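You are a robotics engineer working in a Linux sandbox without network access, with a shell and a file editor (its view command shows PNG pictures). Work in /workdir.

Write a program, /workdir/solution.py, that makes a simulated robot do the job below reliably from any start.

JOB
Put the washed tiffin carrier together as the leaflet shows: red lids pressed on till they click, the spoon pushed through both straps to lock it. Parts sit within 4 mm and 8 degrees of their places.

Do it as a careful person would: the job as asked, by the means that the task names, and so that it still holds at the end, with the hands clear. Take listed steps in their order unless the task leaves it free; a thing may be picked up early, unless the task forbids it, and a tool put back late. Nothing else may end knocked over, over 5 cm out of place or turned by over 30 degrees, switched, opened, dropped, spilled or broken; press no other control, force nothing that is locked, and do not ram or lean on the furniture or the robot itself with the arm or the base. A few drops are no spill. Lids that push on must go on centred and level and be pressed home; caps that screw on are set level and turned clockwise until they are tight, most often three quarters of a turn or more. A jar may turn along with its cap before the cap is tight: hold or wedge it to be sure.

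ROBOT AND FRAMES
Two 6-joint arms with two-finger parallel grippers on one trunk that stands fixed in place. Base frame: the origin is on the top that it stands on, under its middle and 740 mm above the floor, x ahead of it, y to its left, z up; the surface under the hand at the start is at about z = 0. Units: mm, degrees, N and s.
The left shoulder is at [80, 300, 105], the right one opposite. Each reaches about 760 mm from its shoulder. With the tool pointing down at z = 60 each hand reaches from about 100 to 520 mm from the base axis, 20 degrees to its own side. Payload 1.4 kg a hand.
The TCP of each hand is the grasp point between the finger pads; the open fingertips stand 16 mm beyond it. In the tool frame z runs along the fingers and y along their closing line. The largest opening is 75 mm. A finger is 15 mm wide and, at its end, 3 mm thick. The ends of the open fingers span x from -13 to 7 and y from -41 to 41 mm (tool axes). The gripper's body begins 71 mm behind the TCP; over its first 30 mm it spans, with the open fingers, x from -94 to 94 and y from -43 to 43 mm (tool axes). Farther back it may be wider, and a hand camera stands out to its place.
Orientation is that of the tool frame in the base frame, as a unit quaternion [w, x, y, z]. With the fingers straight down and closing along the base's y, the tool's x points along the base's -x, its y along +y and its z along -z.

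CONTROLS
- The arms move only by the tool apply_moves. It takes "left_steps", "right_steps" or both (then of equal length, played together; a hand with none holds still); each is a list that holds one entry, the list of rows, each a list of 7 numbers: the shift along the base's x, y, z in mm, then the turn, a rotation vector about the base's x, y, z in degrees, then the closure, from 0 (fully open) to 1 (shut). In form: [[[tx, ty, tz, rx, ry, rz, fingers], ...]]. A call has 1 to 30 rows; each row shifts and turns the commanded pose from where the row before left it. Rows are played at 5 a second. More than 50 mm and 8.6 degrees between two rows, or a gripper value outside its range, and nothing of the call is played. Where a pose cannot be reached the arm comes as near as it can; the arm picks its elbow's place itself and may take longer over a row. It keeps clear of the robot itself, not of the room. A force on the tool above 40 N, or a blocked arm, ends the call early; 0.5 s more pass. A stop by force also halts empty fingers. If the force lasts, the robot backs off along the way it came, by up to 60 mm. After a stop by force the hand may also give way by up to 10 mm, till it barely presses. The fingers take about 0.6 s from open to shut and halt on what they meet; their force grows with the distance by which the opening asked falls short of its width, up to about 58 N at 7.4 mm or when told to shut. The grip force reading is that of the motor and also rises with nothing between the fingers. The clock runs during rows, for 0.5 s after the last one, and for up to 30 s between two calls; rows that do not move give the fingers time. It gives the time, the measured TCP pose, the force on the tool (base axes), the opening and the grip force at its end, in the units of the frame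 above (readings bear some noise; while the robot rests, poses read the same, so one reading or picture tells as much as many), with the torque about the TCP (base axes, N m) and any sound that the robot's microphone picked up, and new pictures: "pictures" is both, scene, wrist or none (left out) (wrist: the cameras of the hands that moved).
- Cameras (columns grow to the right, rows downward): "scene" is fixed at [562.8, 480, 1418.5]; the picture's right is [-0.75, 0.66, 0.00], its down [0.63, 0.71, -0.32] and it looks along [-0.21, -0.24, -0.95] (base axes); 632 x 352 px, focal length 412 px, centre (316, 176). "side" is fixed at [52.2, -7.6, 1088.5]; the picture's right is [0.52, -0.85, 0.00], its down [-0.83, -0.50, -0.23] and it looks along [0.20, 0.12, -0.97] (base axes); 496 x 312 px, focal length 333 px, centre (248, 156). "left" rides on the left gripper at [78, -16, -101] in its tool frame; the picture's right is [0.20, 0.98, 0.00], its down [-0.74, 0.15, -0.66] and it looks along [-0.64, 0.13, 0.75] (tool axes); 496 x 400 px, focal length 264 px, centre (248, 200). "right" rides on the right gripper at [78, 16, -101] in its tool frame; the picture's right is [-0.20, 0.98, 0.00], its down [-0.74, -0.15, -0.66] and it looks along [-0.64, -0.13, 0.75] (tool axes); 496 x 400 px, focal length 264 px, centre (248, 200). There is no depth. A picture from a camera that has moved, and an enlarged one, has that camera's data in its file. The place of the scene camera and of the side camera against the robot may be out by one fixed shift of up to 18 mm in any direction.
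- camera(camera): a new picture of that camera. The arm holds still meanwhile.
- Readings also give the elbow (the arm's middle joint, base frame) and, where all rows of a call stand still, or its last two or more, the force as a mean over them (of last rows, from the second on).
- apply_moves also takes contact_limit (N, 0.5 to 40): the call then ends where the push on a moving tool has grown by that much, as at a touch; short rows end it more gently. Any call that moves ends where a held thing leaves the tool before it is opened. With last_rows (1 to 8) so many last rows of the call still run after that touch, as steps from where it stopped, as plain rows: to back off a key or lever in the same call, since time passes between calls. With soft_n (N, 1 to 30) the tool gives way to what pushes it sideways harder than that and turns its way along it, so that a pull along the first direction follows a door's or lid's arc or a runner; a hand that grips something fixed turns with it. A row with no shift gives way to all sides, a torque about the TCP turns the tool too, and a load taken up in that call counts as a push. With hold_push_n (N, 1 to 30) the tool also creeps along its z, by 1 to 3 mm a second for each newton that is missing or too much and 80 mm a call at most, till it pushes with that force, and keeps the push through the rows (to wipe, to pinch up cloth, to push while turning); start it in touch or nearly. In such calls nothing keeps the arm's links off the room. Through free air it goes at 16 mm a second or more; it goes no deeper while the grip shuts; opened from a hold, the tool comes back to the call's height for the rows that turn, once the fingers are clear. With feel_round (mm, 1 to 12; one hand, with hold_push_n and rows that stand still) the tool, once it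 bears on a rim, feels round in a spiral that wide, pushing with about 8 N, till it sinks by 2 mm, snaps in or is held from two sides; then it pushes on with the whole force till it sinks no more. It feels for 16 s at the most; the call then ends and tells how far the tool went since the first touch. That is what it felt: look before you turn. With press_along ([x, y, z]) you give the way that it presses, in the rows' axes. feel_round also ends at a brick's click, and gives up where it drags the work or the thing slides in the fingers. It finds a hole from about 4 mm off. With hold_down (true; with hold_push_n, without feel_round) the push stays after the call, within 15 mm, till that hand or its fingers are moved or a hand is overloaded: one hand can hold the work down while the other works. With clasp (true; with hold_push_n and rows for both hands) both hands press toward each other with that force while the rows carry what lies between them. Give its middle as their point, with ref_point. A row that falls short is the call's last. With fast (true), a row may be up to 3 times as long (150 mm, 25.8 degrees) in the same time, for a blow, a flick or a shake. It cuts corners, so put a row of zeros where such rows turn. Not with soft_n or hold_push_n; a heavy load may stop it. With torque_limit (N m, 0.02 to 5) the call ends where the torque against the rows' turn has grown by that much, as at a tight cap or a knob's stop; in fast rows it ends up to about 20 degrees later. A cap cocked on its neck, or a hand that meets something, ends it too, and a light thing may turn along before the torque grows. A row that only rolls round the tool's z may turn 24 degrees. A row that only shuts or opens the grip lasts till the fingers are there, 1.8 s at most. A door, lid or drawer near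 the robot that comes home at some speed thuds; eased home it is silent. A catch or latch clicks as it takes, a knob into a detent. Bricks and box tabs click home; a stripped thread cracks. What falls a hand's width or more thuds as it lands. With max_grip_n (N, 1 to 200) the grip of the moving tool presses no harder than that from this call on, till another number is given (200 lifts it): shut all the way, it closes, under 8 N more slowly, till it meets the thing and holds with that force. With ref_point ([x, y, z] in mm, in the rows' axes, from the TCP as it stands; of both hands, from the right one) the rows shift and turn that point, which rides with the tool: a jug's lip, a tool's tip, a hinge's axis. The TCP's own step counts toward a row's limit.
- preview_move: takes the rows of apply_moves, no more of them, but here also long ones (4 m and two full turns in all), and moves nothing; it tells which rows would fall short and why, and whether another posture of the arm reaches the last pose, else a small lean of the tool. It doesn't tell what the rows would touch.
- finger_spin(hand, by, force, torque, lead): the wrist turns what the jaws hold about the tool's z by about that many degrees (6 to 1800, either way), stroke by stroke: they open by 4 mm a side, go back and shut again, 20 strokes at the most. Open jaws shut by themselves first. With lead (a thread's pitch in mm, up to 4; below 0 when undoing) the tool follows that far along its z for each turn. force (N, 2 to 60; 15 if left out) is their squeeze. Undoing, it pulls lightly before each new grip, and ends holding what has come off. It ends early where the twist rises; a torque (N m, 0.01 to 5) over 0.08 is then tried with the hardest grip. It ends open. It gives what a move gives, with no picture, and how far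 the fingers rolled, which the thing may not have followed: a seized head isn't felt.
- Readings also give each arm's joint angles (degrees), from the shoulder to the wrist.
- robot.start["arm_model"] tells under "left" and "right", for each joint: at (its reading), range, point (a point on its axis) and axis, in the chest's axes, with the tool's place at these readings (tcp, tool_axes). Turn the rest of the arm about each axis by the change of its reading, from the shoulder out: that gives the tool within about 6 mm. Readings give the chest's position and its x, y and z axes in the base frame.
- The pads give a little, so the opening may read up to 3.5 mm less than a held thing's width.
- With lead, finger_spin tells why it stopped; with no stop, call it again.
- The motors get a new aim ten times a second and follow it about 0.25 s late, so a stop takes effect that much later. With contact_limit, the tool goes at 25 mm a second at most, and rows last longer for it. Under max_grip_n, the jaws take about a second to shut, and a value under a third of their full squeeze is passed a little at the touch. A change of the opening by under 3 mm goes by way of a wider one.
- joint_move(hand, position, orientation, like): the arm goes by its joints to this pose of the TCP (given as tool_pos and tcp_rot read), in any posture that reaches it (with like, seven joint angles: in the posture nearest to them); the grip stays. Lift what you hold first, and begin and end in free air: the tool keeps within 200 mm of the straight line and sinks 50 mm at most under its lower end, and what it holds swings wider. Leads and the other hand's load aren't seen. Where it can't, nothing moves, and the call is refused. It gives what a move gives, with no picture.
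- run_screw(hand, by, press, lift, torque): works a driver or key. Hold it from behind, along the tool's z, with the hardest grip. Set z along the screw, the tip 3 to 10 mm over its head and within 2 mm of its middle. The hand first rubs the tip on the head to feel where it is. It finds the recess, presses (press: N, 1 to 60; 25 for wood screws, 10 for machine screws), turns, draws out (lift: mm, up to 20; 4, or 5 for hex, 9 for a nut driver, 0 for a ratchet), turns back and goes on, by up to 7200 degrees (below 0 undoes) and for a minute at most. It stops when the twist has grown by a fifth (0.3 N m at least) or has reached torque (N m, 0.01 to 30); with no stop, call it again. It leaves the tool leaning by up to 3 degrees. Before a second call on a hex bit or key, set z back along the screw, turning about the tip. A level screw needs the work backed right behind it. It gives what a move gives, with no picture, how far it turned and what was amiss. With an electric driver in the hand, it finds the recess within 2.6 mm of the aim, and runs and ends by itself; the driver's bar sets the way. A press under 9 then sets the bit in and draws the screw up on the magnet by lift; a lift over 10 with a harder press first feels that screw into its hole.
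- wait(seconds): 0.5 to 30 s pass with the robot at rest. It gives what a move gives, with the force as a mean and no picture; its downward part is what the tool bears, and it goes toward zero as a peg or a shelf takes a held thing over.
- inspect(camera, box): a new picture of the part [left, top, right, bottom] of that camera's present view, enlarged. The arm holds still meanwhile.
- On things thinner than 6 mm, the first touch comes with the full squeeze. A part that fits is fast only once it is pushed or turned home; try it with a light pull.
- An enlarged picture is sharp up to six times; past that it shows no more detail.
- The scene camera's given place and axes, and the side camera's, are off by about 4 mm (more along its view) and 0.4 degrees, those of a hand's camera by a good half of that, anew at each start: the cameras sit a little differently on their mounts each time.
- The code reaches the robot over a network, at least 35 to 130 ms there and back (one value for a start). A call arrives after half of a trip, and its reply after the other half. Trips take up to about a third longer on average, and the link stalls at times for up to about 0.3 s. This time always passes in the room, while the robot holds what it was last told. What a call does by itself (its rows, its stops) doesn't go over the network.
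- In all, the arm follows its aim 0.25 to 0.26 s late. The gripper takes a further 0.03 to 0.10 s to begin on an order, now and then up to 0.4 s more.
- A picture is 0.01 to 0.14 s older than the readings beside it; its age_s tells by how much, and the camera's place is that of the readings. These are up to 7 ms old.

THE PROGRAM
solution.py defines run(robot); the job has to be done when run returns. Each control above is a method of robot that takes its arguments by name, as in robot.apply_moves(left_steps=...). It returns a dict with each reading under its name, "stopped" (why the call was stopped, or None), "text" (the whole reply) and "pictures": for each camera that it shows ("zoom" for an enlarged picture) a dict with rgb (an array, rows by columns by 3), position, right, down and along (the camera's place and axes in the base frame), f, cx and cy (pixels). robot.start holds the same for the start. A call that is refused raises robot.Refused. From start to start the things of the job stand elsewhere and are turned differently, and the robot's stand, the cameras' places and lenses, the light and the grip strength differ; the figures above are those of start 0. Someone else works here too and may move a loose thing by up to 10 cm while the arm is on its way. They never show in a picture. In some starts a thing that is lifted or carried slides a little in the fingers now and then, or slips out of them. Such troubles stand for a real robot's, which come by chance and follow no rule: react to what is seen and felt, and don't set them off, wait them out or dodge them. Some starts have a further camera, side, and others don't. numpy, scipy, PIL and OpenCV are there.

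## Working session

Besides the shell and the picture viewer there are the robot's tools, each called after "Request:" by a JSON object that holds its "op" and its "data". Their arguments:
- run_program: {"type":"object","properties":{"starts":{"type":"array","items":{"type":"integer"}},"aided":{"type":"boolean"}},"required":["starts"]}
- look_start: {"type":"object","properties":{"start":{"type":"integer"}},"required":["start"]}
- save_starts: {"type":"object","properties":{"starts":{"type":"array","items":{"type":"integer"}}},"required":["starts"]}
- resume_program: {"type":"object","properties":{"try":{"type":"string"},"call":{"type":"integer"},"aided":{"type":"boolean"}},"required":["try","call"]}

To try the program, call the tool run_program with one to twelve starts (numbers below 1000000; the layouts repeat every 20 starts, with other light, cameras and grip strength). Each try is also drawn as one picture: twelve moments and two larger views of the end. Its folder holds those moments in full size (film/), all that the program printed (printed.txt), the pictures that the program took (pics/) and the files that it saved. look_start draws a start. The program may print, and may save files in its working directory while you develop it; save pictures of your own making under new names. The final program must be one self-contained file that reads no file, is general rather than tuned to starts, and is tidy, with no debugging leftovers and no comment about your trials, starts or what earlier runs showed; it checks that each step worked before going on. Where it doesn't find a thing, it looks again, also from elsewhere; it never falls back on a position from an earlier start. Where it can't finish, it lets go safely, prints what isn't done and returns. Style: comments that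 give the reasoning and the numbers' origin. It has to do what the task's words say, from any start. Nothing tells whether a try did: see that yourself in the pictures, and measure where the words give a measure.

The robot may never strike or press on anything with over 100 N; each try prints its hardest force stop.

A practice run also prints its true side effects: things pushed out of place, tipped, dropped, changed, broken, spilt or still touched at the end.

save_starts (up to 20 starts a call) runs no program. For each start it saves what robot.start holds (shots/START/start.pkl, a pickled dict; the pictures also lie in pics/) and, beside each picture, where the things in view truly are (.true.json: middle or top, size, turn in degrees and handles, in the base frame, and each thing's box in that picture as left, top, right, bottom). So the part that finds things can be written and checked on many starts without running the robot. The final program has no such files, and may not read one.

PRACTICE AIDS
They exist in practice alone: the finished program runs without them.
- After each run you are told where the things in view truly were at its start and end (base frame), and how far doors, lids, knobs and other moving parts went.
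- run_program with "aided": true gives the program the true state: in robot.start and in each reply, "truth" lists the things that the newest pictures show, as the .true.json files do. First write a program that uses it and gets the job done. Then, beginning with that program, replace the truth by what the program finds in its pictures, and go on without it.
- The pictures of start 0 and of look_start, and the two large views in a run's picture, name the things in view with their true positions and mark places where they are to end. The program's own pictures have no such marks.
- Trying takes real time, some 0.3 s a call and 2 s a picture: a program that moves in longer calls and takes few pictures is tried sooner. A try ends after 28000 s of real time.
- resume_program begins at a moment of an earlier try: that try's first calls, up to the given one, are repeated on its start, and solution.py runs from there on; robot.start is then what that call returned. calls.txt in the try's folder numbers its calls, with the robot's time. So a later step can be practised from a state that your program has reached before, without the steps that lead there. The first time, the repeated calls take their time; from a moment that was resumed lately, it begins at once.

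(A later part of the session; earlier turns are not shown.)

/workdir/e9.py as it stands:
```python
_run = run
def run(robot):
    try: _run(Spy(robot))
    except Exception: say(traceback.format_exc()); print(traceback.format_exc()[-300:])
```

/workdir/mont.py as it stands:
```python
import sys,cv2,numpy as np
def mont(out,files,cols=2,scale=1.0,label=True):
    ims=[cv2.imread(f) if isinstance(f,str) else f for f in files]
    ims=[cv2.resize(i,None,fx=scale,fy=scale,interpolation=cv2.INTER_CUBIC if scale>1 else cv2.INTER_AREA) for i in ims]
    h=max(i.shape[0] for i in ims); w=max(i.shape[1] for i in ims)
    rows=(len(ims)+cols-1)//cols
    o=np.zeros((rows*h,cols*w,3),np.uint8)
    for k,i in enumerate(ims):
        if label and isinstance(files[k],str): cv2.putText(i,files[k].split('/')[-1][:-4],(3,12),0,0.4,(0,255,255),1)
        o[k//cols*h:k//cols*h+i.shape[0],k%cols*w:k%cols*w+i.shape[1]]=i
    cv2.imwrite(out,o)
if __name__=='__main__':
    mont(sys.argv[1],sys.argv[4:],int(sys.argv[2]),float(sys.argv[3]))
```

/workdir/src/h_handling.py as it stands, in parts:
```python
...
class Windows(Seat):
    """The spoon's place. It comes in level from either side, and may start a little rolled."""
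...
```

```bash
cd /workdir; cat src/g_finding.py; cat build.sh
```

```text
# A find must show some likeness to its kind; more if any small ring or straight edge resembles it.
LIKE = {POT: 0.72, SPOON: 0.78, HANDLE: 0.62}
# Large things are looked for first: a tin's well looks much like a pot, and so does a red lid.
GROUPS = ((YELLOW_TRAY,), (CREAM_TRAY,), (FRAME, TWO_WELL_TIN, GROOVED_TIN, FLAT_LID, KNOB_LID),
          (POT_LID, LONG_DIVIDER, SHORT_DIVIDER, HANDLE), (POT, SPOON))
# Outward turns of an arm, times its bearings (upright, stretched up, folded), in which it may wait for a survey.
STANDBY = np.array([(-out, *bearing) for out in (0, 45, 90, -30)
                    for bearing in (REST[1:], (-10, 50, -30, 90, 90), (-10, 50, -30, 90, -90), FOLDED[1:])])
FIXTURES = {LONG_DIVIDER: HOLDER, SHORT_DIVIDER: HOLDER, SPOON: RESTS}


def far_or_near(in_camera):
    """The doubt of a thing's pose along the line of sight, from a camera whose height is off by about 12 mm."""
    sight = np.append(unit(inverse(in_camera)[:3, 3]), [0, 0, 0])
    return 12 ** 2 * np.outer(sight, sight)


class Finding(Cell):
    """The cell with its ways to find things of which it doesn't know where they are."""

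    def __init__(self, robot):
        super().__init__(robot)
        # The fixed cameras may be out by a shift of up to 18 mm, and by 4 mm and 0.4 degrees more.
        self.posts = {name: self.belief.add(Node(None, lens.frame), 11, 11, 12, 0.4, 0.4, 0.4)
                      for name, lens in self.lenses.items() if name not in SIDE}
        self.missing, self.mirages = [], []

    def floor_at(self, spots):
        """The level of the table or tray at these spots, and how far they are from a tray's rim."""
        inside = np.max([(tray.shape.bounds[1, :2] - np.abs(carry(inverse(tray.pose), spots)[..., :2])).min(axis=-1)
                         for tray in self.trays], axis=0)
        return TRAY_FLOOR * (inside > 0), np.abs(inside - 2) - 2

    def overlook(self, camera, pictures, area):
        """The plan view from a camera, and a node for the axes of that view."""
        for picture in pictures:
            picture.frame = camera.pose
        view = plan_view(pictures, area)
        return view, Node(camera, inverse(camera.pose) @ view.frame)

    def scan(self, name, spots):
        """A fixed camera's plan view of these spots, from pictures enlarged to nearly a pixel a millimetre."""
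        lens, camera = self.snap(name), self.posts[name]
        seen, size = carry(inverse(camera.pose), spots), np.array([lens.width, lens.height])
        pixels, pictures = lens.pixels(seen), [lens]
        pixels = pixels[lens.inside(pixels, 0)]
        if len(pixels):
            tile = size * np.clip(lens.f / np.median(seen[:, 2]) / 0.9, 1 / 6, 1)
            low, high = bounds_of(pixels, 8)
            counts = np.ceil((high - low) / tile / 0.95).astype(int)
            for step in np.ndindex(*counts):
                share = np.where(counts > 1, step / np.maximum(counts - 1, 1), 0.5)
                corner = np.clip(low + (high - low - tile) * share, 0, size - tile)
                if ((pixels > corner) & (pixels < corner + tile)).all(axis=1).mean() > 0.006:
                    pictures.append(self.snap(name, [*corner, *(corner + tile)]))
        return self.overlook(camera, pictures, bounds_of(spots[:, :2], 20))

    def judge(self, view, camera, kind, place):
        """Fit a thing of this kind near a place, if most of it would show."""
        part, back = Part(kind, None, place), inverse(view.frame)
        if self.in_view(view, camera, part) < 0.55:
            return None
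        if kind.circle and kind.period:
            part.local = max((place @ upright(0, 0, 0, yaw) for yaw in range(0, kind.period, 6)),
                             key=lambda turned: Outline(view, kind.shape, back @ turned).lie(view, 2.5))
        doubt = variances(2.5, 2.5, 3 if kind is SPOON else 1, 0.4, 0.4, 3 if kind.period else 0.1) + far_or_near(back @ part.pose)
        return fit_pose(view, kind.shape, back @ part.pose, doubt, self.blockers(camera, part), 600)

    def detect(self, view, camera, kinds):
        """The best finds of these kinds (each as often as it is listed), as kinds and fits.

        Two things can't stand in one place, so the better of two such finds rules the other out.
        """
        standing = [(part.kind, part.pose) for part in (self.parts if self.room else self.trays) if part.parent is None and part.kind.radius]
        finds = []
        for kind in dict.fromkeys(kinds):
            own, fits = view.only(kind.colour), []
            for place in likely_places(own, kind, TRAY_FLOOR / 2 + (kind is SPOON) * SPOON_REST):
                if self.room:
                    place[2, 3] += self.floor_at(place[:3, 3])[0] - TRAY_FLOOR / 2
                walled = self.room and (self.room.solid.distance(carry(place, [30 * UP]))[0] < 10
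                                        or (inverse(self.room.pose) @ place)[0, 3] < TABLE_EDGE + 20)
                refuted = any(other is kind and norm(place[:2, 3] - at.place[:2]) < 20 for other, at in self.mirages)
                if len(fits) < kinds.count(kind) + (11 if kind.circle else 6) and not (
                        walled or refuted or any(overlap(kind, place, *other) for other in standing)):
                    fits += filter(None, [self.judge(own, camera, kind, place)])
            # Each feature has to show: but for its bowl, the spoon looks like any straight rim.
            finds += [(kind, fit) for fit in fits if fit.likeness > LIKE.get(kind, 0.56)
                      and all((fit.labels == label).sum() >= 20 for label in set(kind.plan_labels))]
        wanted, result = list(kinds), []
        for kind, fit in sorted(finds, key=lambda find: -find[1].likeness):
            if kind in wanted and not any(overlap(kind, view.frame @ fit.in_camera, *other) for other in standing):
                wanted.remove(kind)
                standing.append((kind, view.frame @ fit.in_camera))
                result.append((kind, fit))
        return result

    def enter_find(self, part, camera, fit):
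        """Believe a part to stand on the table where a fit has it."""
        place = camera.pose @ fit.in_camera
        floor = self.floor_at(place[:3, 3])[0] if self.room else 0.0
        on_rests = part.kind is SPOON
        self.belief.reset(part, None, upright(*place[:2, 3], floor + on_rests * SPOON_REST, yaw_of(place)),
                          100, 100, 5 if on_rests else 0.2, 0.1, 0.1, 30 if part.kind.period else 0.1)
        # Such a small picture tells the direction well, but the distance hardly at all.
        noise = variances(1, 1, 1, 2, 2, 1) + 4 * far_or_near(fit.in_camera)
        self.belief.assume(part, camera, fit.in_camera, np.linalg.solve(np.eye(6) + fit.information @ noise, fit.information))

    def take_in(self, view, camera):
        """Look for the missing parts in a plan view; the trays first, since they tell where the room is."""
        for group in GROUPS:
            kinds = [part.kind for part in self.missing if part.kind in group]
            for kind, fit in self.detect(view, camera, kinds) if self.room or group in GROUPS[:2] else ():
                part = next(part for part in self.missing if part.kind is kind)
                self.enter_find(part, camera, fit)
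                self.missing.remove(part)
                self.hazards = [] if kind is FRAME else self.hazards
                self.parts += [other for other in self.everything if other.rides_on(part) and self.room]
                self.trays += [part] * (not self.room)
                view.frame = camera.pose
                say("found", kind.name, part.place.round(), round(yaw_of(part.pose)), round(fit.likeness, 2))
            if len(self.trays) == 2 and not self.room:
                yellow, cream = self.trays
                yaw = np.mean([wrapped(yaw_of(tray.pose), 90) for tray in self.trays])
                corner = upright(*(yellow.place + cream.place) / 2, yaw) @ pose(-BETWEEN_TRAYS)
                self.room = Part(ROOM, yellow, inverse(yellow.pose) @ corner)

    def stand_by(self, camera, spots, weights):
        """Take the arms to where they hide least of these spots from a camera. Returns which spots show."""
        shown = np.ones(len(spots), bool)
        for arm in self.arms:
            # A held part stays low. Turning outward has to wait till the walls are known.
            postures = STANDBY[3::4] if arm.held else STANDBY if self.room else STANDBY[:4]
            postures = postures[self.reach_on_the_way(arm).clearance(postures) > ROOMY]
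            present, hidden = arm.joints, []
            for joints in (*postures, present):
                arm.links.set_joints(joints)
                hidden.append(Shape(*arm.solids()).hides(spots, camera.place))
            costs = np.array(hidden) @ weights + norm((np.vstack([postures, present]) - present) * MM_PER_DEGREE) / 500
            best = int(np.argmin(costs))
            if best < len(postures):
                self.travel(arm, postures[best])
            shown &= ~hidden[best]
        return shown

    def sweep(self, spot):
        """Look round a spot with the hand camera that gets the best view from above."""
        for arm in sorted(self.arms, key=lambda arm: (bool(arm.held), -arm.side * spot[1])):
            self.rest(self.other(arm))
            views = self.viewpoints(arm, spot, (260, 330, 400), (50, 65, 80))
            if len(views):
                heights = (tool_pose(arm.side, views) @ arm.camera.local)[:, 2, 3]
                self.travel(arm, views[np.argmax(np.minimum(heights, 300) - norm((views - arm.joints) * MM_PER_DEGREE) / 10)])
                self.pause()
                return self.take_in(*self.overlook(arm.camera, [self.snap(arm.name)] * 2, bounds_of(spot[None, :2], 200)))

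    def search(self, near=None, hands=True):
        """Search for the missing parts on the whole table, or round a place.

        Each fixed camera looks twice, the second time at what the arms hid. Then the hands' cameras look.
        """
        spots = np.array([(x, y, 20.0) for x in np.arange(*TABLE[:, 0], 20) for y in np.arange(*TABLE[:, 1], 20)])
        if near is not None:
            spots = spots[norm((spots - near)[:, :2]) < 200]
        likely = np.exp(-(norm((spots - ((330, 0, 0) if near is None else near))[:, :2]) / (520 if near is None else 130)) ** 4)
        for name, camera in self.posts.items():
            weights = likely
            for _ in range(3 if near is None else 2):
                if self.missing and weights.max() > 0.3:
                    weights = np.where(self.stand_by(camera, spots, weights), 0.1 * weights, weights)
                    self.take_in(*self.scan(name, spots))
        if hands and self.room:
            likely = likely * (self.room.solid.distance(spots) > 15)
            while self.missing and likely.max() > 0.5:
                spot = spots[np.argmax(likely)]
                likely = likely * (norm(spots - spot) > (150 if near is None else 95))
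                self.sweep(spot)

    def survey(self, kinds):
        """Find the room and all the things in it."""
        self.missing = [self.belief.add(Part(kind, None, np.eye(4)), *np.zeros(6)) for kind in kinds]
        self.everything = self.missing + [self.belief.add(Part(FIXTURES[part.kind], part, np.eye(4)), *np.zeros(6))
                                          for part in self.missing if part.kind in FIXTURES]
        for arm in self.arms:
            self.rest(arm)
        self.search(hands=False)
        if not self.room:
            raise Trouble("the trays aren't seen")

    def leave_fixtures(self, part):
        for other in self.everything:
            if other.parent is part and other.kind in FIXTURES.values():
                self.belief.hand_over(other, None)

    def refind(self, part):
        """Search for a part that isn't where it was believed to be; what stands on it has gone with it."""
        for arm in self.arms:
            self.rest(arm)
        self.leave_fixtures(part)
        self.belief.hand_over(part, None)
        if not part.confirmed:
            self.mirages.append((part.kind, Node(self.room, inverse(self.room.pose) @ part.pose)))
        if part.kind is FRAME:  # it is tall, and may be anywhere within 10 cm
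            self.hazards = [Placed(Hull(corners((-150, 150), (-150, 150), (0, STRAP_TOP))), upright(*part.place))]
        self.parts = [other for other in self.parts if not other.rides_on(part)]
        self.missing.append(part)
        self.search(part.place)

    def known(self, kind):
        """The parts of a kind that stand on the table, after a search if none is known."""
        for attempt in range(3):
            parts = [part for part in self.parts if part.kind is kind and part.parent is None]
            if parts:
                return parts
            if attempt:
                self.mirages = []  # a close look may have been wrong to rule a place out
            if attempt < 2:
                self.search()
        raise Missing(f"the {kind.name} isn't found")
#!/bin/bash
# build.sh [experiment.py] : development build; build.sh final : the final program
cd /workdir
if [ "$1" = final ]; then cat src/[a-y]_*.py > solution.py; else cat src/[a-z]_*.py $1 > solution.py; fi
python3 -m py_compile solution.py && wc -l solution.py
```

```bash
cd /workdir; grep -H "reply" runs/0{25,26,27,28,29,30,32}*/log.txt | grep -v "'heard': 'snap'" | grep -v "out of reach" | cut -c1-210 | head -50; (python3 mock.py 0 4 > tmp/o1.txt 2>&1 & python3 mock.py 3 9 > tmp/o2.txt 2>&1; wait); cat tmp/o1.txt tmp/o2.txt | tail -30
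```

```text
runs/025_start23/log.txt:[506 619s]   reply {'stopped': 'stopped in row 4 (left hand): the held thing left the tool; the commanded pose is now the measured one', 'stopped in row 4 (left hand)': 'the held thing 
runs/025_start25/log.txt:[904 1124s]   reply {'the right forearm leant on something, up to 6 N': ''}
runs/025_start25/log.txt:[905 1125s]   reply {'the right forearm leant on something, up to 6 N': ''}
runs/025_start25/log.txt:[907 1126s]   reply {'the right forearm leant on something, up to 7 N': ''}
runs/025_start25/log.txt:[908 1127s]   reply {'the right forearm leant on something, up to 5 N': ''}
runs/025_start25/log.txt:[909 1128s]   reply {'the right forearm leant on something, up to 4 N': ''}
runs/025_start25/log.txt:[911 1130s]   reply {'the right forearm leant on something, up to 4 N': ''}
runs/025_start25/log.txt:[912 1130s]   reply {'the right forearm leant on something, up to 5 N': ''}
runs/025_start25/log.txt:[913 1131s]   reply {'the right forearm leant on something, up to 5 N': ''}
runs/025_start25/log.txt:[914 1132s]   reply {'the right forearm leant on something, up to 10 N': ''}
runs/025_start25/log.txt:[915 1133s]   reply {'the right forearm leant on something, up to 15 N': ''}
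runs/025_start25/log.txt:[916 1133s]   reply {'the right forearm leant on something, up to 17 N': ''}
runs/025_start25/log.txt:[917 1134s]   reply {'the right forearm leant on something, up to 17 N': ''}
runs/025_start34/log.txt:[1493 1816s]   reply {'the right forearm leant on something, up to 23 N': ''}
runs/025_start34/log.txt:[1494 1820s]   reply {'the right forearm leant on something, up to 29 N': ''}
runs/025_start34/log.txt:[1495 1821s]   reply {'the right forearm leant on something, up to 26 N': ''}
runs/025_start34/log.txt:[1498 1825s]   reply {'the right forearm leant on something, up to 26 N': ''}
runs/025_start34/log.txt:[1582 1925s]   reply {'stopped': 'stopped in row 3 (right hand): the arm was blocked (forearm on something outside); the commanded pose is now the measured one', 'the right forearm lean
runs/025_start34/log.txt:[1583 1926s]   reply {'the right forearm leant on something, up to 6 N': '', 'hardest press of base, trunk or arm so far': '42 N'}
runs/025_start34/log.txt:[1584 1927s]   reply {'hardest press of base, trunk or arm so far': '42 N'}
runs/025_start34/log.txt:[1585 1928s]   reply {'hardest press of base, trunk or arm so far': '42 N'}
runs/025_start34/log.txt:[1586 1929s]   reply {'hardest press of base, trunk or arm so far': '42 N'}
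runs/025_start34/log.txt:[1587 1930s]   reply {'hardest press of base, trunk or arm so far': '42 N'}
runs/025_start34/log.txt:[1588 1932s]   reply {'hardest press of base, trunk or arm so far': '42 N'}
runs/025_start34/log.txt:[1589 1933s]   reply {'hardest press of base, trunk or arm so far': '42 N'}
runs/025_start34/log.txt:[1591 1937s]   reply {'hardest press of base, trunk or arm so far': '42 N'}
runs/025_start34/log.txt:[1592 1941s]   reply {'hardest press of base, trunk or arm so far': '42 N'}
runs/025_start34/log.txt:[1593 1942s]   reply {'hardest press of base, trunk or arm so far': '42 N'}
runs/025_start34/log.txt:[1595 1945s]   reply {'hardest press of base, trunk or arm so far': '42 N'}
runs/025_start34/log.txt:[1596 1949s]   reply {'hardest press of base, trunk or arm so far': '42 N'}
runs/025_start34/log.txt:[1597 1950s]   reply {'hardest press of base, trunk or arm so far': '42 N'}
runs/025_start34/log.txt:[1600 1953s]   reply {'hardest press of base, trunk or arm so far': '42 N'}
runs/025_start34/log.txt:[1601 1954s]   reply {'hardest press of base, trunk or arm so far': '42 N'}
runs/025_start34/log.txt:[1602 1956s]   reply {'hardest press of base, trunk or arm so far': '42 N'}
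runs/025_start34/log.txt:[1603 1957s]   reply {'hardest press of base, trunk or arm so far': '42 N'}
runs/025_start34/log.txt:[1606 1960s]   reply {'hardest press of base, trunk or arm so far': '42 N'}
runs/025_start34/log.txt:[1607 1961s]   reply {'hardest press of base, trunk or arm so far': '42 N'}
runs/025_start34/log.txt:[1608 1962s]   reply {'hardest press of base, trunk or arm so far': '42 N'}
runs/025_start34/log.txt:[1609 1962s]   reply {'hardest press of base, trunk or arm so far': '42 N'}
runs/025_start34/log.txt:[1610 1963s]   reply {'hardest press of base, trunk or arm so far': '42 N'}
runs/025_start34/log.txt:[1611 1964s]   reply {'hardest press of base, trunk or arm so far': '42 N'}
runs/025_start34/log.txt:[1612 1965s]   reply {'hardest press of base, trunk or arm so far': '42 N'}
runs/025_start34/log.txt:[1613 1966s]   reply {'hardest press of base, trunk or arm so far': '42 N'}
runs/025_start34/log.txt:[1616 1969s]   reply {'hardest press of base, trunk or arm so far': '42 N'}
runs/025_start34/log.txt:[1617 1970s]   reply {'hardest press of base, trunk or arm so far': '42 N'}
runs/025_start34/log.txt:[1620 1973s]   reply {'hardest press of base, trunk or arm so far': '42 N'}
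runs/025_start34/log.txt:[1621 1974s]   reply {'hardest press of base, trunk or arm so far': '42 N'}
runs/025_start34/log.txt:[1622 1975s]   reply {'hardest press of base, trunk or arm so far': '42 N'}
runs/025_start34/log.txt:[1623 1976s]   reply {'hardest press of base, trunk or arm so far': '42 N'}
runs/025_start34/log.txt:[1624 1976s]   reply {'hardest press of base, trunk or arm so far': '42 N'}
   watch 24 0.4
   watch 26 0.4
   watch 3 1.3
   watch 24 0.4
   watch 16 0.4
   watch 5 1.1
   watch 25 0.4
   watch 2 0.1
   watch 22 0.4
   watch 2 0.1
   watch 25 0.4
   watch 3 -0.1
   watch 12 0.2
   watch 30 0.5
   watch 32 1.3
   move frame left 0.3 [230. 160.   0.] 30.0 13
   move long divider right 0.0 [330. -80.   4.] 0.0 0
   watch 17 0.6
   watch 4 0.0
   move pot right 0.0 [350.   0.   4.] 0.0 0
   watch 38 1.1
3 DONE calls 847 pics 196 robot s 1103 cpu 51
   watch 36 0.4
   watch 20 0.2
   watch 42 1.2
   watch 44 0.7
   watch 25 0.4
   move spoon right 0.0 [ 212.14 -131.3    11.  ] 130.0 0
   watch 49 1.1
9 DONE calls 794 pics 190 robot s 1040 cpu 36
```

```bash
cd /workdir; grep -h "DONE\|FAIL\|Not done" tmp/o1.txt tmp/o2.txt; grep -H "left the tool\|thud" runs/0{25,26,27,28,29,30,32}*/log.txt | cut -c1-130; grep -H "leant" runs/0{27,30,32}*/log.txt | cut -c1-130 | head; ./build.sh e9.py
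```

```text
0 DONE calls 940 pics 218 robot s 1192 cpu 36
4 DONE calls 812 pics 196 robot s 1048 cpu 35
3 DONE calls 847 pics 196 robot s 1103 cpu 51
9 DONE calls 794 pics 190 robot s 1040 cpu 36
runs/025_start23/log.txt:[506 619s]   reply {'stopped': 'stopped in row 4 (left hand): the held thing left the tool; the commanded
runs/027_start47/log.txt:[845 1092s]   reply {'heard': 'thud'}
runs/027_start59/log.txt:[780 1046s]   reply {'heard': 'thud'}
2868 solution.py
```

Request:
{"op": "run_program", "data": {"starts": [80,81,82,83,84,85,86,87,88,89], "aided": false}}

```text
start 80: the program ran to its end; ended at 1448 s after 1240 calls; force stops 0; side effects: none; picture: runs/033_start80/film.png
truly, at the start (base frame, mm): tiffin frame middle [350.0, 150.0, 92.0], turned -90.0 degrees; two-well tin middle [290.0, 330.0, 28.0], turned -50.0 degrees; pickle pot middle [149.0, -2.0, 15.0], turned -73.0 degrees; pickle pot middle [112.0, -107.0, 15.0], turned 62.0 degrees; two-well tin middle [290.0, 490.0, 28.0], turned -50.0 degrees; pickle pot middle [374.0, -381.0, 15.0], turned -99.0 degrees; pickle pot middle [295.0, -219.0, 19.0], turned -90.0 degrees; deep grooved tin middle [450.0, 330.0, 33.0], turned -50.0 degrees; long divider middle [495.0, -180.0, 18.0], turned -90.0 degrees; short divider middle [445.0, -180.0, 18.0], turned -90.0 degrees; flat inner lid middle [468.0, -25.0, 11.0], turned -90.0 degrees; black-knobbed lid middle [450.0, 490.0, 15.0], turned -90.0 degrees; carrying handle middle [340.0, -287.0, 32.0], turned 0.0 degrees; locking spoon middle [235.0, -90.0, 14.0], turned -90.0 degrees; pickle pot lid middle [368.0, 15.0, 9.0], turned -90.0 degrees; pickle pot lid middle [309.0, -64.0, 9.0], turned 92.0 degrees
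truly, at the end (base frame, mm): tiffin frame middle [350.0, 150.0, 92.0], turned -90.0 degrees; two-well tin middle [352.0, 149.0, 28.0], turned -90.0 degrees; pickle pot middle [381.0, 148.0, 23.0], turned 77.0 degrees; two-well tin middle [352.0, 149.0, 124.0], turned -90.0 degrees; pickle pot middle [323.0, 148.0, 118.0], turned 39.0 degrees; pickle pot middle [383.0, 149.0, 119.0], turned -13.0 degrees; deep grooved tin middle [352.0, 149.0, 76.0], turned -90.0 degrees; long divider middle [352.0, 149.0, 66.0], turned 90.0 degrees; short divider middle [351.0, 149.0, 66.0], turned 179.0 degrees; flat inner lid middle [353.0, 149.0, 87.0], turned -60.0 degrees; black-knobbed lid middle [352.0, 149.0, 152.0], turned -156.0 degrees; carrying handle middle [351.0, 151.0, 191.0], turned 90.0 degrees; locking spoon middle [349.0, 138.0, 167.0], turned -90.0 degrees; pickle pot lid middle [321.0, 149.0, 36.0], turned 23.0 degrees; pickle pot lid middle [381.0, 148.0, 36.0], turned 109.0 degrees; pickle pot lid middle [383.0, 149.0, 132.0], turned 34.0 degrees
The tiffin carrier is put together and locked.

start 81: the program ran to its end; ended at 1675 s after 1360 calls; force stops 0; side effects: none; picture: runs/033_start81/film.png
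truly, at the start (base frame, mm): tiffin frame middle [350.0, 150.0, 92.0], turned -90.0 degrees; two-well tin middle [290.0, 330.0, 28.0], turned -50.0 degrees; pickle pot middle [246.0, 113.0, 15.0], turned 122.0 degrees; pickle pot middle [72.0, 89.0, 15.0], turned -161.0 degrees; two-well tin middle [290.0, 490.0, 28.0], turned -50.0 degrees; pickle pot middle [295.0, -141.0, 19.0], turned -90.0 degrees; pickle pot middle [212.0, -373.0, 15.0], turned 88.0 degrees; deep grooved tin middle [450.0, 330.0, 33.0], turned -50.0 degrees; long divider middle [495.0, -180.0, 18.0], turned -90.0 degrees; short divider middle [445.0, -180.0, 18.0], turned -90.0 degrees; flat inner lid middle [629.0, -222.0, 7.0], turned 123.0 degrees; black-knobbed lid middle [450.0, 490.0, 15.0], turned -90.0 degrees; carrying handle middle [340.0, -287.0, 32.0], turned 0.0 degrees; locking spoon middle [235.0, -90.0, 14.0], turned -90.0 degrees; pickle pot lid middle [368.0, 15.0, 9.0], turned -90.0 degrees; pickle pot lid middle [161.0, 118.0, 5.0], turned -108.0 degrees
truly, at the end (base frame, mm): tiffin frame middle [350.0, 150.0, 92.0], turned -90.0 degrees; two-well tin middle [352.0, 148.0, 124.0], turned -90.0 degrees; pickle pot middle [322.0, 149.0, 23.0], turned -76.0 degrees; pickle pot middle [382.0, 148.0, 23.0], turned 0.0 degrees; two-well tin middle [352.0, 149.0, 28.0], turned -90.0 degrees; pickle pot middle [382.0, 148.0, 119.0], turned -95.0 degrees; pickle pot middle [322.0, 147.0, 118.0], turned -133.0 degrees; deep grooved tin middle [352.0, 149.0, 76.0], turned -90.0 degrees; flat inner lid middle [352.0, 148.0, 87.0], turned -86.0 degrees; black-knobbed lid middle [352.0, 147.0, 152.0], turned -144.0 degrees; carrying handle middle [350.0, 151.0, 191.0],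 turned 90.0 degrees; locking spoon middle [350.0, 136.0, 167.0], turned -90.0 degrees; pickle pot lid middle [322.0, 149.0, 36.0], turned 24.0 degrees; pickle pot lid middle [382.0, 148.0, 132.0], turned -89.0 degrees; pickle pot lid middle [382.0, 148.0, 36.0], turned -12.0 degrees; pickle pot lid middle [322.0, 147.0, 132.0], turned -103.0 degrees
The tiffin carrier is put together and locked.

start 82: the program ran to its end; ended at 1439 s after 1196 calls; force stops 0; side effects: none; picture: runs/033_start82/film.png
truly, at the start (base frame, mm): tiffin frame middle [350.0, 150.0, 92.0], turned -90.0 degrees; two-well tin middle [290.0, 330.0, 28.0], turned -50.0 degrees; pickle pot middle [483.0, 186.0, 15.0], turned -3.0 degrees; pickle pot middle [237.0, 120.0, 15.0], turned -42.0 degrees; two-well tin middle [290.0, 490.0, 28.0], turned -50.0 degrees; pickle pot middle [377.0, -380.0, 15.0], turned -59.0 degrees; pickle pot middle [127.0, -93.0, 15.0], turned 102.0 degrees; deep grooved tin middle [450.0, 330.0, 33.0], turned -50.0 degrees; long divider middle [495.0, -180.0, 18.0], turned -90.0 degrees; short divider middle [445.0, -180.0, 18.0], turned -90.0 degrees; flat inner lid middle [468.0, -25.0, 11.0], turned -90.0 degrees; black-knobbed lid middle [450.0, 490.0, 15.0], turned -90.0 degrees; carrying handle middle [309.0, -263.0, 32.0], turned 21.0 degrees; locking spoon middle [235.0, -90.0, 14.0], turned -90.0 degrees; pickle pot lid middle [108.0, 79.0, 5.0], turned 47.0 degrees; pickle pot lid middle [340.0, 2.0, 9.0], turned 48.0 degrees
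truly, at the end (base frame, mm): tiffin frame middle [351.0, 150.0, 92.0], turned -90.0 degrees; two-well tin middle [352.0, 148.0, 124.0], turned -90.0 degrees; pickle pot middle [382.0, 148.0, 23.0], turned -47.0 degrees; two-well tin middle [352.0, 149.0, 28.0], turned -90.0 degrees; pickle pot middle [322.0, 147.0, 119.0], turned 165.0 degrees; pickle pot middle [382.0, 148.0, 119.0], turned 97.0 degrees; deep grooved tin middle [351.0, 148.0, 76.0], turned -90.0 degrees; long divider middle [352.0, 148.0, 66.0], turned 90.0 degrees; short divider middle [351.0, 148.0, 66.0], turned -180.0 degrees; flat inner lid middle [352.0, 148.0, 87.0], turned -132.0 degrees; black-knobbed lid middle [351.0, 148.0, 152.0], turned -144.0 degrees; carrying handle middle [352.0, 151.0, 191.0], turned 90.0 degrees; locking spoon middle [350.0, 137.0, 167.0], turned -90.0 degrees; pickle pot lid middle [322.0, 148.0, 36.0], turned 77.0 degrees; pickle pot lid middle [382.0, 148.0, 132.0], turned 6.0 degrees; pickle pot lid middle [382.0, 148.0, 36.0], turned -158.0 degrees
The tiffin carrier is put together and locked.

start 83: the program ran to its end; ended at 14 s after 12 calls; force stops 0; side effects: none; picture: runs/033_start83/film.png
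truly, at the start (base frame, mm): tiffin frame middle [229.0, 152.0, 92.0], turned 3.0 degrees; two-well tin middle [290.0, 330.0, 28.0], turned -50.0 degrees; pickle pot middle [579.0, -146.0, 15.0], turned -58.0 degrees; pickle pot middle [586.0, -272.0, 15.0], turned 15.0 degrees; two-well tin middle [290.0, 490.0, 28.0], turned -50.0 degrees; pickle pot middle [57.0, -89.0, 15.0], turned 162.0 degrees; pickle pot middle [494.0, -279.0, 19.0], turned 7.0 degrees; deep grooved tin middle [450.0, 330.0, 33.0], turned -50.0 degrees; long divider middle [495.0, -180.0, 18.0], turned -90.0 degrees; short divider middle [445.0, -180.0, 18.0], turned -90.0 degrees; flat inner lid middle [468.0, -25.0, 11.0], turned -90.0 degrees; black-knobbed lid middle [450.0, 490.0, 15.0], turned -90.0 degrees; carrying handle middle [336.0, -362.0, 28.0], turned 169.0 degrees; locking spoon middle [235.0, -90.0, 14.0], turned -90.0 degrees; pickle pot lid middle [475.0, 125.0, 5.0], turned 172.0 degrees; pickle pot lid middle [319.0, 24.0, 9.0], turned 104.0 degrees
truly, at the end (base frame, mm): tiffin frame middle [229.0, 152.0, 92.0], turned 3.0 degrees; two-well tin middle [290.0, 330.0, 28.0], turned -50.0 degrees; pickle pot middle [579.0, -146.0, 15.0], turned -58.0 degrees; pickle pot middle [586.0, -272.0, 15.0], turned 15.0 degrees; two-well tin middle [290.0, 490.0, 28.0], turned -50.0 degrees; pickle pot middle [57.0, -89.0, 15.0], turned 162.0 degrees; pickle pot middle [494.0, -279.0, 19.0], turned 7.0 degrees; deep grooved tin middle [450.0, 330.0, 33.0], turned -50.0 degrees; long divider middle [495.0, -180.0, 18.0], turned -90.0 degrees; short divider middle [445.0, -180.0, 18.0], turned -90.0 degrees; flat inner lid middle [468.0, -25.0, 11.0], turned -90.0 degrees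; black-knobbed lid middle [450.0, 490.0, 15.0], turned -90.0 degrees; carrying handle middle [336.0, -362.0, 28.0], turned 169.0 degrees; locking spoon middle [235.0, -90.0, 14.0], turned -90.0 degrees; pickle pot lid middle [475.0, 125.0, 5.0], turned 172.0 degrees; pickle pot lid middle [319.0, 24.0, 9.0], turned 104.0 degrees
  return _methods._mean(a, axis=axis, dtype=dtype,
  ret = um.true_divide(
 return _wrapfunc(a, 'argmin', axis=axis, out=out, **kwds)
    return bound(*args, **kwds)
ValueError: attempt to get argmin of an empty sequence

start 84: the program ran to its end; ended at 1505 s after 1292 calls; force stops 0; side effects: none; picture: runs/033_start84/film.png
truly, at the start (base frame, mm): tiffin frame middle [300.0, 0.0, 92.0], turned -90.0 degrees; two-well tin middle [240.0, 181.0, 28.0], turned -51.0 degrees; pickle pot middle [124.0, -17.0, 15.0], turned 125.0 degrees; pickle pot middle [258.0, -282.0, 19.0], turned -154.0 degrees; two-well tin middle [244.0, 341.0, 28.0], turned -51.0 degrees; pickle pot middle [544.0, -345.0, 15.0], turned 94.0 degrees; pickle pot middle [24.0, -173.0, 15.0], turned -139.0 degrees; deep grooved tin middle [400.0, 178.0, 33.0], turned -51.0 degrees; long divider middle [445.0, -330.0, 18.0], turned -90.0 degrees; short divider middle [395.0, -330.0, 18.0], turned -90.0 degrees; flat inner lid middle [418.0, -175.0, 11.0], turned -90.0 degrees; black-knobbed lid middle [404.0, 338.0, 15.0], turned -91.0 degrees; carrying handle middle [290.0, -437.0, 32.0], turned 0.0 degrees; locking spoon middle [185.0, -240.0, 14.0], turned -90.0 degrees; pickle pot lid middle [265.0, -121.0, 9.0], turned -69.0 degrees; pickle pot lid middle [318.0, -213.0, 9.0], turned -90.0 degrees
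truly, at the end (base frame, mm): tiffin frame middle [300.0, 0.0, 92.0], turned -90.0 degrees; two-well tin middle [301.0, 1.0, 28.0], turned -89.0 degrees; pickle pot middle [271.0, 2.0, 23.0], turned 107.0 degrees; pickle pot middle [330.0, 3.0, 23.0], turned 163.0 degrees; two-well tin middle [302.0, 2.0, 124.0], turned -90.0 degrees; pickle pot middle [333.0, 2.0, 119.0], turned 100.0 degrees; pickle pot middle [273.0, 2.0, 118.0], turned -109.0 degrees; deep grooved tin middle [302.0, 2.0, 76.0], turned -90.0 degrees; long divider middle [303.0, 2.0, 66.0], turned -90.0 degrees; short divider middle [304.0, 2.0, 66.0], turned -180.0 degrees; flat inner lid middle [304.0, 3.0, 87.0], turned -12.0 degrees; black-knobbed lid middle [303.0, 2.0, 152.0], turned -145.0 degrees; carrying handle middle [301.0, 1.0, 191.0], turned 90.0 degrees; locking spoon middle [300.0, 11.0, 168.0], turned 91.0 degrees; pickle pot lid middle [330.0, 3.0, 36.0], turned -146.0 degrees; pickle pot lid middle [333.0, 2.0, 132.0], turned -25.0 degrees
The tiffin carrier is put together and locked.

start 85: the program ran to its end; ended at 1226 s after 1069 calls; force stops 0; side effects: none; picture: runs/033_start85/film.png
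truly, at the start (base frame, mm): tiffin frame middle [304.0, 150.0, 92.0], turned -5.0 degrees; two-well tin middle [290.0, 330.0, 28.0], turned -50.0 degrees; pickle pot middle [379.0, -168.0, 19.0], turned 105.0 degrees; pickle pot middle [236.0, -242.0, 19.0], turned -33.0 degrees; two-well tin middle [290.0, 490.0, 28.0], turned -50.0 degrees; pickle pot middle [258.0, -382.0, 15.0], turned 10.0 degrees; pickle pot middle [452.0, -45.0, 19.0], turned -56.0 degrees; deep grooved tin middle [467.0, 315.0, 33.0], turned 94.0 degrees; long divider middle [495.0, -180.0, 18.0], turned -90.0 degrees; short divider middle [445.0, -180.0, 18.0], turned -90.0 degrees; flat inner lid middle [591.0, -148.0, 7.0], turned -85.0 degrees; black-knobbed lid middle [450.0, 490.0, 15.0], turned -90.0 degrees; carrying handle middle [364.0, -271.0, 32.0], turned -176.0 degrees; locking spoon middle [235.0, -90.0, 14.0], turned -90.0 degrees; pickle pot lid middle [161.0, 53.0, 5.0], turned -97.0 degrees; pickle pot lid middle [442.0, 97.0, 5.0], turned 167.0 degrees
truly, at the end (base frame, mm): tiffin frame middle [293.0, 137.0, 92.0], turned 61.0 degrees; two-well tin middle [290.0, 330.0, 28.0], turned -50.0 degrees; pickle pot middle [379.0, -168.0, 19.0], turned 105.0 degrees; pickle pot middle [320.0, 123.0, 23.0], turned 31.0 degrees; two-well tin middle [294.0, 138.0, 28.0], turned -119.0 degrees; pickle pot middle [258.0, -382.0, 15.0], turned 10.0 degrees; pickle pot middle [268.0, 152.0, 23.0], turned -127.0 degrees; deep grooved tin middle [295.0, 136.0, 76.0], turned 62.0 degrees; long divider middle [295.0, 136.0, 66.0], turned -118.0 degrees; short divider middle [371.0, -3.0, 6.0], turned -179.0 degrees; flat inner lid middle [591.0, -148.0, 7.0], turned -85.0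 degrees; black-knobbed lid middle [450.0, 490.0, 15.0], turned -90.0 degrees; carrying handle middle [364.0, -271.0, 32.0], turned -176.0 degrees; locking spoon middle [235.0, -90.0, 14.0], turned -90.0 degrees; pickle pot lid middle [161.0, 53.0, 5.0], turned -97.0 degrees; pickle pot lid middle [442.0, 97.0, 5.0], turned 167.0 degrees
Not done, because the short divider isn't where it was. Still to be put in: two-well tin, pot, pot, red lid, red lid, short divider, flat lid, knobbed lid, handle, spoon.

start 86: the program ran to its end; ended at 1191 s after 988 calls; force stops 0; side effects: none; picture: runs/033_start86/film.png
truly, at the start (base frame, mm): tiffin frame middle [350.0, 150.0, 92.0], turned -90.0 degrees; two-well tin middle [290.0, 330.0, 28.0], turned -50.0 degrees; pickle pot middle [382.0, -149.0, 19.0], turned 89.0 degrees; pickle pot middle [212.0, 179.0, 15.0], turned 25.0 degrees; two-well tin middle [290.0, 490.0, 28.0], turned -50.0 degrees; pickle pot middle [106.0, 63.0, 15.0], turned 37.0 degrees; pickle pot middle [136.0, -34.0, 15.0], turned -17.0 degrees; deep grooved tin middle [450.0, 330.0, 33.0], turned -50.0 degrees; long divider middle [495.0, -180.0, 18.0], turned -90.0 degrees; short divider middle [445.0, -180.0, 18.0], turned -90.0 degrees; flat inner lid middle [468.0, -25.0, 11.0], turned -90.0 degrees; black-knobbed lid middle [450.0, 490.0, 15.0], turned -90.0 degrees; carrying handle middle [297.0, -384.0, 28.0], turned 20.0 degrees; locking spoon middle [235.0, -90.0, 14.0], turned -90.0 degrees; pickle pot lid middle [368.0, 15.0, 9.0], turned -90.0 degrees; pickle pot lid middle [339.0, -68.0, 9.0], turned 13.0 degrees
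truly, at the end (base frame, mm): tiffin frame middle [351.0, 149.0, 92.0], turned -89.0 degrees; two-well tin middle [353.0, 150.0, 124.0], turned -89.0 degrees; pickle pot middle [324.0, 150.0, 118.0], turned 84.0 degrees; pickle pot middle [383.0, 150.0, 119.0], turned 21.0 degrees; two-well tin middle [352.0, 149.0, 28.0], turned -89.0 degrees; pickle pot middle [323.0, 149.0, 23.0], turned 104.0 degrees; pickle pot middle [382.0, 149.0, 23.0], turned -23.0 degrees; deep grooved tin middle [353.0, 150.0, 76.0], turned -89.0 degrees; long divider middle [354.0, 150.0, 66.0], turned -89.0 degrees; flat inner lid middle [354.0, 151.0, 87.0], turned -35.0 degrees; black-knobbed lid middle [450.0, 490.0, 15.0], turned -90.0 degrees; carrying handle middle [297.0, -384.0, 28.0], turned 20.0 degrees; locking spoon middle [235.0, -90.0, 14.0], turned -90.0 degrees; pickle pot lid middle [323.0, 149.0, 36.0], turned 13.0 degrees; pickle pot lid middle [382.0, 149.0, 36.0], turned 105.0 degrees; pickle pot lid middle [460.0, 130.0, 5.0], turned -37.0 degrees
Not done, because no hand gets a good hold on the red lid. Still to be put in: red lid, knobbed lid, handle, spoon.

start 87: the program ran to its end; ended at 2166 s after 1634 calls; force stops 0; side effects: none; picture: runs/033_start87/film.png
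truly, at the start (base frame, mm): tiffin frame middle [282.0, 1.0, 92.0], turned -89.0 degrees; two-well tin middle [240.0, 180.0, 28.0], turned -50.0 degrees; pickle pot middle [130.0, -42.0, 15.0], turned 19.0 degrees; pickle pot middle [245.0, -213.0, 19.0], turned -90.0 degrees; two-well tin middle [240.0, 340.0, 28.0], turned -50.0 degrees; pickle pot middle [89.0, -147.0, 15.0], turned 17.0 degrees; pickle pot middle [569.0, -273.0, 15.0], turned -119.0 degrees; deep grooved tin middle [400.0, 180.0, 33.0], turned -50.0 degrees; long divider middle [445.0, -330.0, 18.0], turned -90.0 degrees; short divider middle [395.0, -330.0, 18.0], turned -90.0 degrees; flat inner lid middle [418.0, -175.0, 11.0], turned -90.0 degrees; black-knobbed lid middle [400.0, 340.0, 15.0], turned -90.0 degrees; carrying handle middle [352.0, -522.0, 28.0], turned -177.0 degrees; locking spoon middle [185.0, -240.0, 14.0], turned -90.0 degrees; pickle pot lid middle [261.0, -135.0, 9.0], turned -22.0 degrees; pickle pot lid middle [1.0, -139.0, 5.0], turned -10.0 degrees
truly, at the end (base frame, mm): tiffin frame middle [328.0, 2.0, 92.0], turned -154.0 degrees; two-well tin middle [329.0, 2.0, 28.0], turned -155.0 degrees; two-well tin middle [329.0, 1.0, 124.0], turned 26.0 degrees; deep grooved tin middle [329.0, 2.0, 76.0], turned 25.0 degrees; black-knobbed lid middle [331.0, 1.0, 152.0], turned -172.0 degrees; carrying handle middle [325.0, 0.0, 191.0], turned -154.0 degrees; locking spoon middle [266.0, -26.0, 167.0], turned -170.0 degrees
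Not done, because the spoon isn't found. Still to be put in: spoon.

start 88: the program ran to its end; ended at 1599 s after 1366 calls; force stops 0; side effects: none; picture: runs/033_start88/film.png
truly, at the start (base frame, mm): tiffin frame middle [315.0, 132.0, 92.0], turned -91.0 degrees; two-well tin middle [290.0, 330.0, 28.0], turned -50.0 degrees; pickle pot middle [147.0, 191.0, 15.0], turned -38.0 degrees; pickle pot middle [330.0, -313.0, 19.0], turned 71.0 degrees; two-well tin middle [290.0, 490.0, 28.0], turned -50.0 degrees; pickle pot middle [109.0, 49.0, 15.0], turned 4.0 degrees; pickle pot middle [433.0, -293.0, 19.0], turned -48.0 degrees; deep grooved tin middle [450.0, 330.0, 33.0], turned -50.0 degrees; long divider middle [495.0, -200.0, 18.0], turned -90.0 degrees; short divider middle [445.0, -200.0, 18.0], turned -90.0 degrees; flat inner lid middle [468.0, -45.0, 11.0], turned -90.0 degrees; black-knobbed lid middle [450.0, 490.0, 15.0], turned -90.0 degrees; carrying handle middle [239.0, -371.0, 28.0], turned -174.0 degrees; locking spoon middle [235.0, -110.0, 14.0], turned -90.0 degrees; pickle pot lid middle [476.0, 113.0, 5.0], turned -109.0 degrees; pickle pot lid middle [193.0, 98.0, 5.0], turned 133.0 degrees
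truly, at the end (base frame, mm): tiffin frame middle [316.0, 132.0, 92.0], turned -91.0 degrees; two-well tin middle [317.0, 131.0, 124.0], turned -91.0 degrees; pickle pot middle [288.0, 132.0, 23.0], turned -34.0 degrees; pickle pot middle [287.0, 131.0, 118.0], turned 80.0 degrees; two-well tin middle [317.0, 132.0, 28.0], turned -91.0 degrees; pickle pot middle [347.0, 130.0, 23.0], turned 152.0 degrees; pickle pot middle [347.0, 131.0, 119.0], turned -54.0 degrees; deep grooved tin middle [317.0, 132.0, 76.0], turned -92.0 degrees; long divider middle [318.0, 131.0, 66.0], turned 88.0 degrees; short divider middle [318.0, 131.0, 66.0], turned 178.0 degrees; flat inner lid middle [318.0, 132.0, 87.0], turned -14.0 degrees; black-knobbed lid middle [317.0, 132.0, 152.0], turned -133.0 degrees; carrying handle middle [317.0, 133.0, 191.0], turned -91.0 degrees; locking spoon middle [316.0, 119.0, 167.0], turned -91.0 degrees; pickle pot lid middle [288.0, 132.0, 36.0], turned -141.0 degrees; pickle pot lid middle [347.0, 130.0, 36.0], turned 91.0 degrees
The tiffin carrier is put together and locked.

start 89: the program ran to its end; ended at 1716 s after 1395 calls; force stops 0; side effects: none; picture: runs/033_start89/film.png
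truly, at the start (base frame, mm): tiffin frame middle [300.0, 0.0, 92.0], turned -90.0 degrees; two-well tin middle [240.0, 180.0, 28.0], turned -50.0 degrees; pickle pot middle [325.0, -362.0, 19.0], turned -53.0 degrees; pickle pot middle [-15.0, -117.0, 15.0], turned -119.0 degrees; two-well tin middle [240.0, 340.0, 28.0], turned -50.0 degrees; pickle pot middle [252.0, -233.0, 19.0], turned -10.0 degrees; pickle pot middle [240.0, -442.0, 19.0], turned 11.0 degrees; deep grooved tin middle [400.0, 180.0, 33.0], turned -50.0 degrees; long divider middle [445.0, -330.0, 18.0], turned -90.0 degrees; short divider middle [395.0, -330.0, 18.0], turned -90.0 degrees; flat inner lid middle [418.0, -175.0, 11.0], turned -90.0 degrees; black-knobbed lid middle [400.0, 340.0, 15.0], turned -90.0 degrees; carrying handle middle [369.0, -424.0, 32.0], turned 179.0 degrees; locking spoon middle [185.0, -240.0, 14.0], turned -90.0 degrees; pickle pot lid middle [423.0, 37.0, 5.0], turned -111.0 degrees; pickle pot lid middle [607.0, -322.0, 5.0], turned 73.0 degrees
truly, at the end (base frame, mm): tiffin frame middle [302.0, -1.0, 92.0], turned -89.0 degrees; two-well tin middle [303.0, -1.0, 28.0], turned -89.0 degrees; pickle pot middle [332.0, 1.0, 23.0], turned -47.0 degrees; pickle pot middle [273.0, -1.0, 23.0], turned -112.0 degrees; two-well tin middle [303.0, -2.0, 124.0], turned -89.0 degrees; pickle pot middle [273.0, -3.0, 118.0], turned -64.0 degrees; pickle pot middle [333.0, -2.0, 119.0], turned -6.0 degrees; deep grooved tin middle [304.0, -2.0, 76.0], turned -89.0 degrees; long divider middle [304.0, -2.0, 66.0], turned 91.0 degrees; short divider middle [304.0, -2.0, 66.0], turned -179.0 degrees; flat inner lid middle [304.0, -2.0, 87.0], turned -63.0 degrees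; black-knobbed lid middle [303.0, -2.0, 152.0], turned 180.0 degrees; carrying handle middle [302.0, 0.0, 191.0], turned -89.0 degrees; locking spoon middle [302.0, -14.0, 167.0], turned -90.0 degrees; pickle pot lid middle [273.0, -1.0, 36.0], turned 161.0 degrees; pickle pot lid middle [333.0, -1.0, 132.0], turned 92.0 degrees
The tiffin carrier is put together and locked.
```

```bash
cd /workdir; cat runs/033_start83/log.txt | cut -c1-200; cat runs/033_start83/printed.txt | cut -c1-200; grep -E "TROUBLE|reply" runs/033*/log.txt | grep -v "'heard': 'snap'" | cut -c6-200
```

```text
[12 13s] found yellow tray [364. 409.  -0.] 0 0.97
[12 13s] found cream tray [ 363. -129.   -0.] 0 0.99
[12 13s] found knobbed lid [443. 489.   4.] 0 1.0
[12 13s] found flat lid [461. -25.   4.] 0 0.84
[12 13s] found two-well tin [284. 490.   4.] 130 0.8
[12 13s] found two-well tin [283. 330.   4.] 130 0.77
[12 13s] found frame [222. 152.  -0.] 2 0.75
[12 13s] found deep tin [443. 330.   4.] 130 0.74
[12 13s] found red lid [56. 98. -0.] 0 1.0
[12 13s] found red lid [312.  24.   4.] 0 1.0
[12 13s] found red lid [467. 124.  -0.] 0 0.99
[12 13s] found red lid [ 346. -218.    4.] 0 0.99
[12 13s] found short divider [ 437. -179.    4.] 90 0.91
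[12 13s] found handle [ 327. -364.    0.] 169 0.84
[12 13s] found long divider [ 487. -182.    4.] 90 0.81
[12 13s] found spoon [227. -91.  14.] -90 0.94
[12 13s] found pot [ 578. -273.    0.] 0 0.94
[12 13s] found pot [ 571. -147.    0.] 0 0.92
[12 13s] found pot [ 48. -90.  -0.] 0 0.91
[12 13s] found pot [ 486. -281.    4.] 0 0.87
[12 13s] Traceback (most recent call last):
  File "solution.py", line 2867, in run
    try: _run(Spy(robot))
         ~~~~^^^^^^^^^^^^
  File "solution.py", line 2767, in run
    job.assemble(job.prepare())
                 ~~~~~~~~~~~^^
  File "solution.py", line 2749, in prepare
    self.persist(self.learn_arm, arm)
    ~~~~~~~~~~~~^^^^^^^^^^^^^^^^^^^^^
  File "solution.py", line 2669, in persist
    return step(*arguments)
  File "solution.py", line 2709, in learn_arm
    self.calibrate(arm, frame)
    ~~~~~~~~~~~~~~^^^^^^^^^^^^
  File "solution.py", line 1747, in calibrate
    taken = [views[np.argmin(norm((views - np.median(views, axis=0)) * MM_PER_DEGREE))]]
                   ~~~~~~~~~^^^^^^^^^^^^^^^^^^^^^^^^^^^^^^^^^^^^^^^^^^^^^^^^^^^^^^^^^^
    return _wrapfunc(a, 'argmin', axis=axis, out=out, **kwds)
    return bound(*args, **kwds)
ValueError: attempt to get argmin of an empty sequence

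numpy/_core/fromnumeric.py:3860: RuntimeWarning: Mean of empty slice.
  return _methods._mean(a, axis=axis, dtype=dtype,
numpy/_core/_methods.py:136: RuntimeWarning: invalid value encountered in divide
  ret = um.true_divide(
 return _wrapfunc(a, 'argmin', axis=axis, out=out, **kwds)
    return bound(*args, **kwds)
ValueError: attempt to get argmin of an empty sequence

033_start81/log.txt:[1079 1350s]   reply {'stopped': 'stopped in row 3 (left hand): the held thing left the tool; the commanded pose is now the measured one', 'stopped in row 3 (left hand)': 'the
033_start81/log.txt:[1080 1352s] TROUBLE the knobbed lid isn't where it was
033_start81/log.txt:[1111 1388s]   reply {'stopped': 'stopped in row 3 (left hand): the held thing left the tool; the commanded pose is now the measured one', 'stopped in row 3 (left hand)': 'the
033_start81/log.txt:[1112 1389s] TROUBLE the knobbed lid isn't where it was
033_start81/log.txt:[1139 1421s] TROUBLE the knobbed lid isn't seen in the hand
033_start81/log.txt:[1140 1422s]   reply {'stopped': 'stopped in row 1 (left hand): the held thing left the tool; the commanded pose is now the measured one', 'stopped in row 1 (left hand)': 'the
033_start81/log.txt:[1145 1428s] TROUBLE the knobbed lid isn't where it was
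033_start84/log.txt:[273 364s] TROUBLE the red lid isn't where it was
033_start84/log.txt:[917 1062s]   reply {'left hand out of reach, approached as far as the arm can': 'row 4 (row 4: the arm would meet the other arm; short by 8.0 mm and 0.0 degrees)'}
033_start84/log.txt:[918 1064s] TROUBLE the left hand was stopped as it rose: left hand out of reach, approached as far as the arm can
033_start84/log.txt:[919 1064s]   reply {'left hand out of reach, approached as far as the arm can': 'row 1 (row 1: the arm would meet the other arm; short by 7.0 mm and 0.0 degrees)'}
033_start85/log.txt:[542 665s] TROUBLE the long divider has slid too far in the hand
033_start85/log.txt:[550 676s] TROUBLE the long divider sits badly in the hand
033_start85/log.txt:[890 982s] TROUBLE the long divider doesn't go into its place
033_start85/log.txt:[988 1105s] TROUBLE the short divider isn't where it was
033_start85/log.txt:[999 1121s] TROUBLE the short divider isn't where it was
033_start85/log.txt:[1010 1137s] TROUBLE the short divider isn't where it was
033_start85/log.txt:[1021 1153s] TROUBLE the short divider isn't where it was
033_start85/log.txt:[1032 1169s] TROUBLE the short divider isn't where it was
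033_start85/log.txt:[1043 1185s] TROUBLE the short divider isn't where it was
033_start85/log.txt:[1054 1201s] TROUBLE the short divider isn't where it was
033_start85/log.txt:[1065 1218s] TROUBLE the short divider isn't where it was
033_start86/log.txt:[240 302s] TROUBLE the red lid isn't where it was
033_start86/log.txt:[981 1180s] TROUBLE no hand gets a good hold on the red lid
033_start86/log.txt:[984 1183s] TROUBLE no hand gets a good hold on the red lid
033_start86/log.txt:[987 1187s] TROUBLE no hand gets a good hold on the red lid
033_start86/log.txt:[987 1187s] TROUBLE no hand gets a good hold on the red lid
033_start86/log.txt:[987 1187s] TROUBLE no hand gets a good hold on the red lid
033_start86/log.txt:[987 1187s] TROUBLE no hand gets a good hold on the red lid
033_start86/log.txt:[987 1187s] TROUBLE no hand gets a good hold on the red lid
033_start86/log.txt:[987 1187s] TROUBLE no hand gets a good hold on the red lid
033_start87/log.txt:[1122 1430s] TROUBLE the spoon isn't where it was
033_start87/log.txt:[1266 1597s]   reply {'stopped': 'stopped in row 1 (right hand): the held thing left the tool; the commanded pose is now the measured one', 'stopped in row 1 (right hand)': 't
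033_start87/log.txt:[1267 1598s] TROUBLE the spoon isn't where it was
033_start88/log.txt:[585 728s] TROUBLE the short divider has slid too far in the hand
033_start89/log.txt:[538 669s] TROUBLE the long divider has slid too far in the hand
033_start89/log.txt:[545 682s] TROUBLE the long divider sits badly in the hand
033_start89/log.txt:[799 1014s] TROUBLE the two-well tin has slid too far in the hand
033_start89/log.txt:[802 1015s] TROUBLE the two-well tin sits badly in the hand
```

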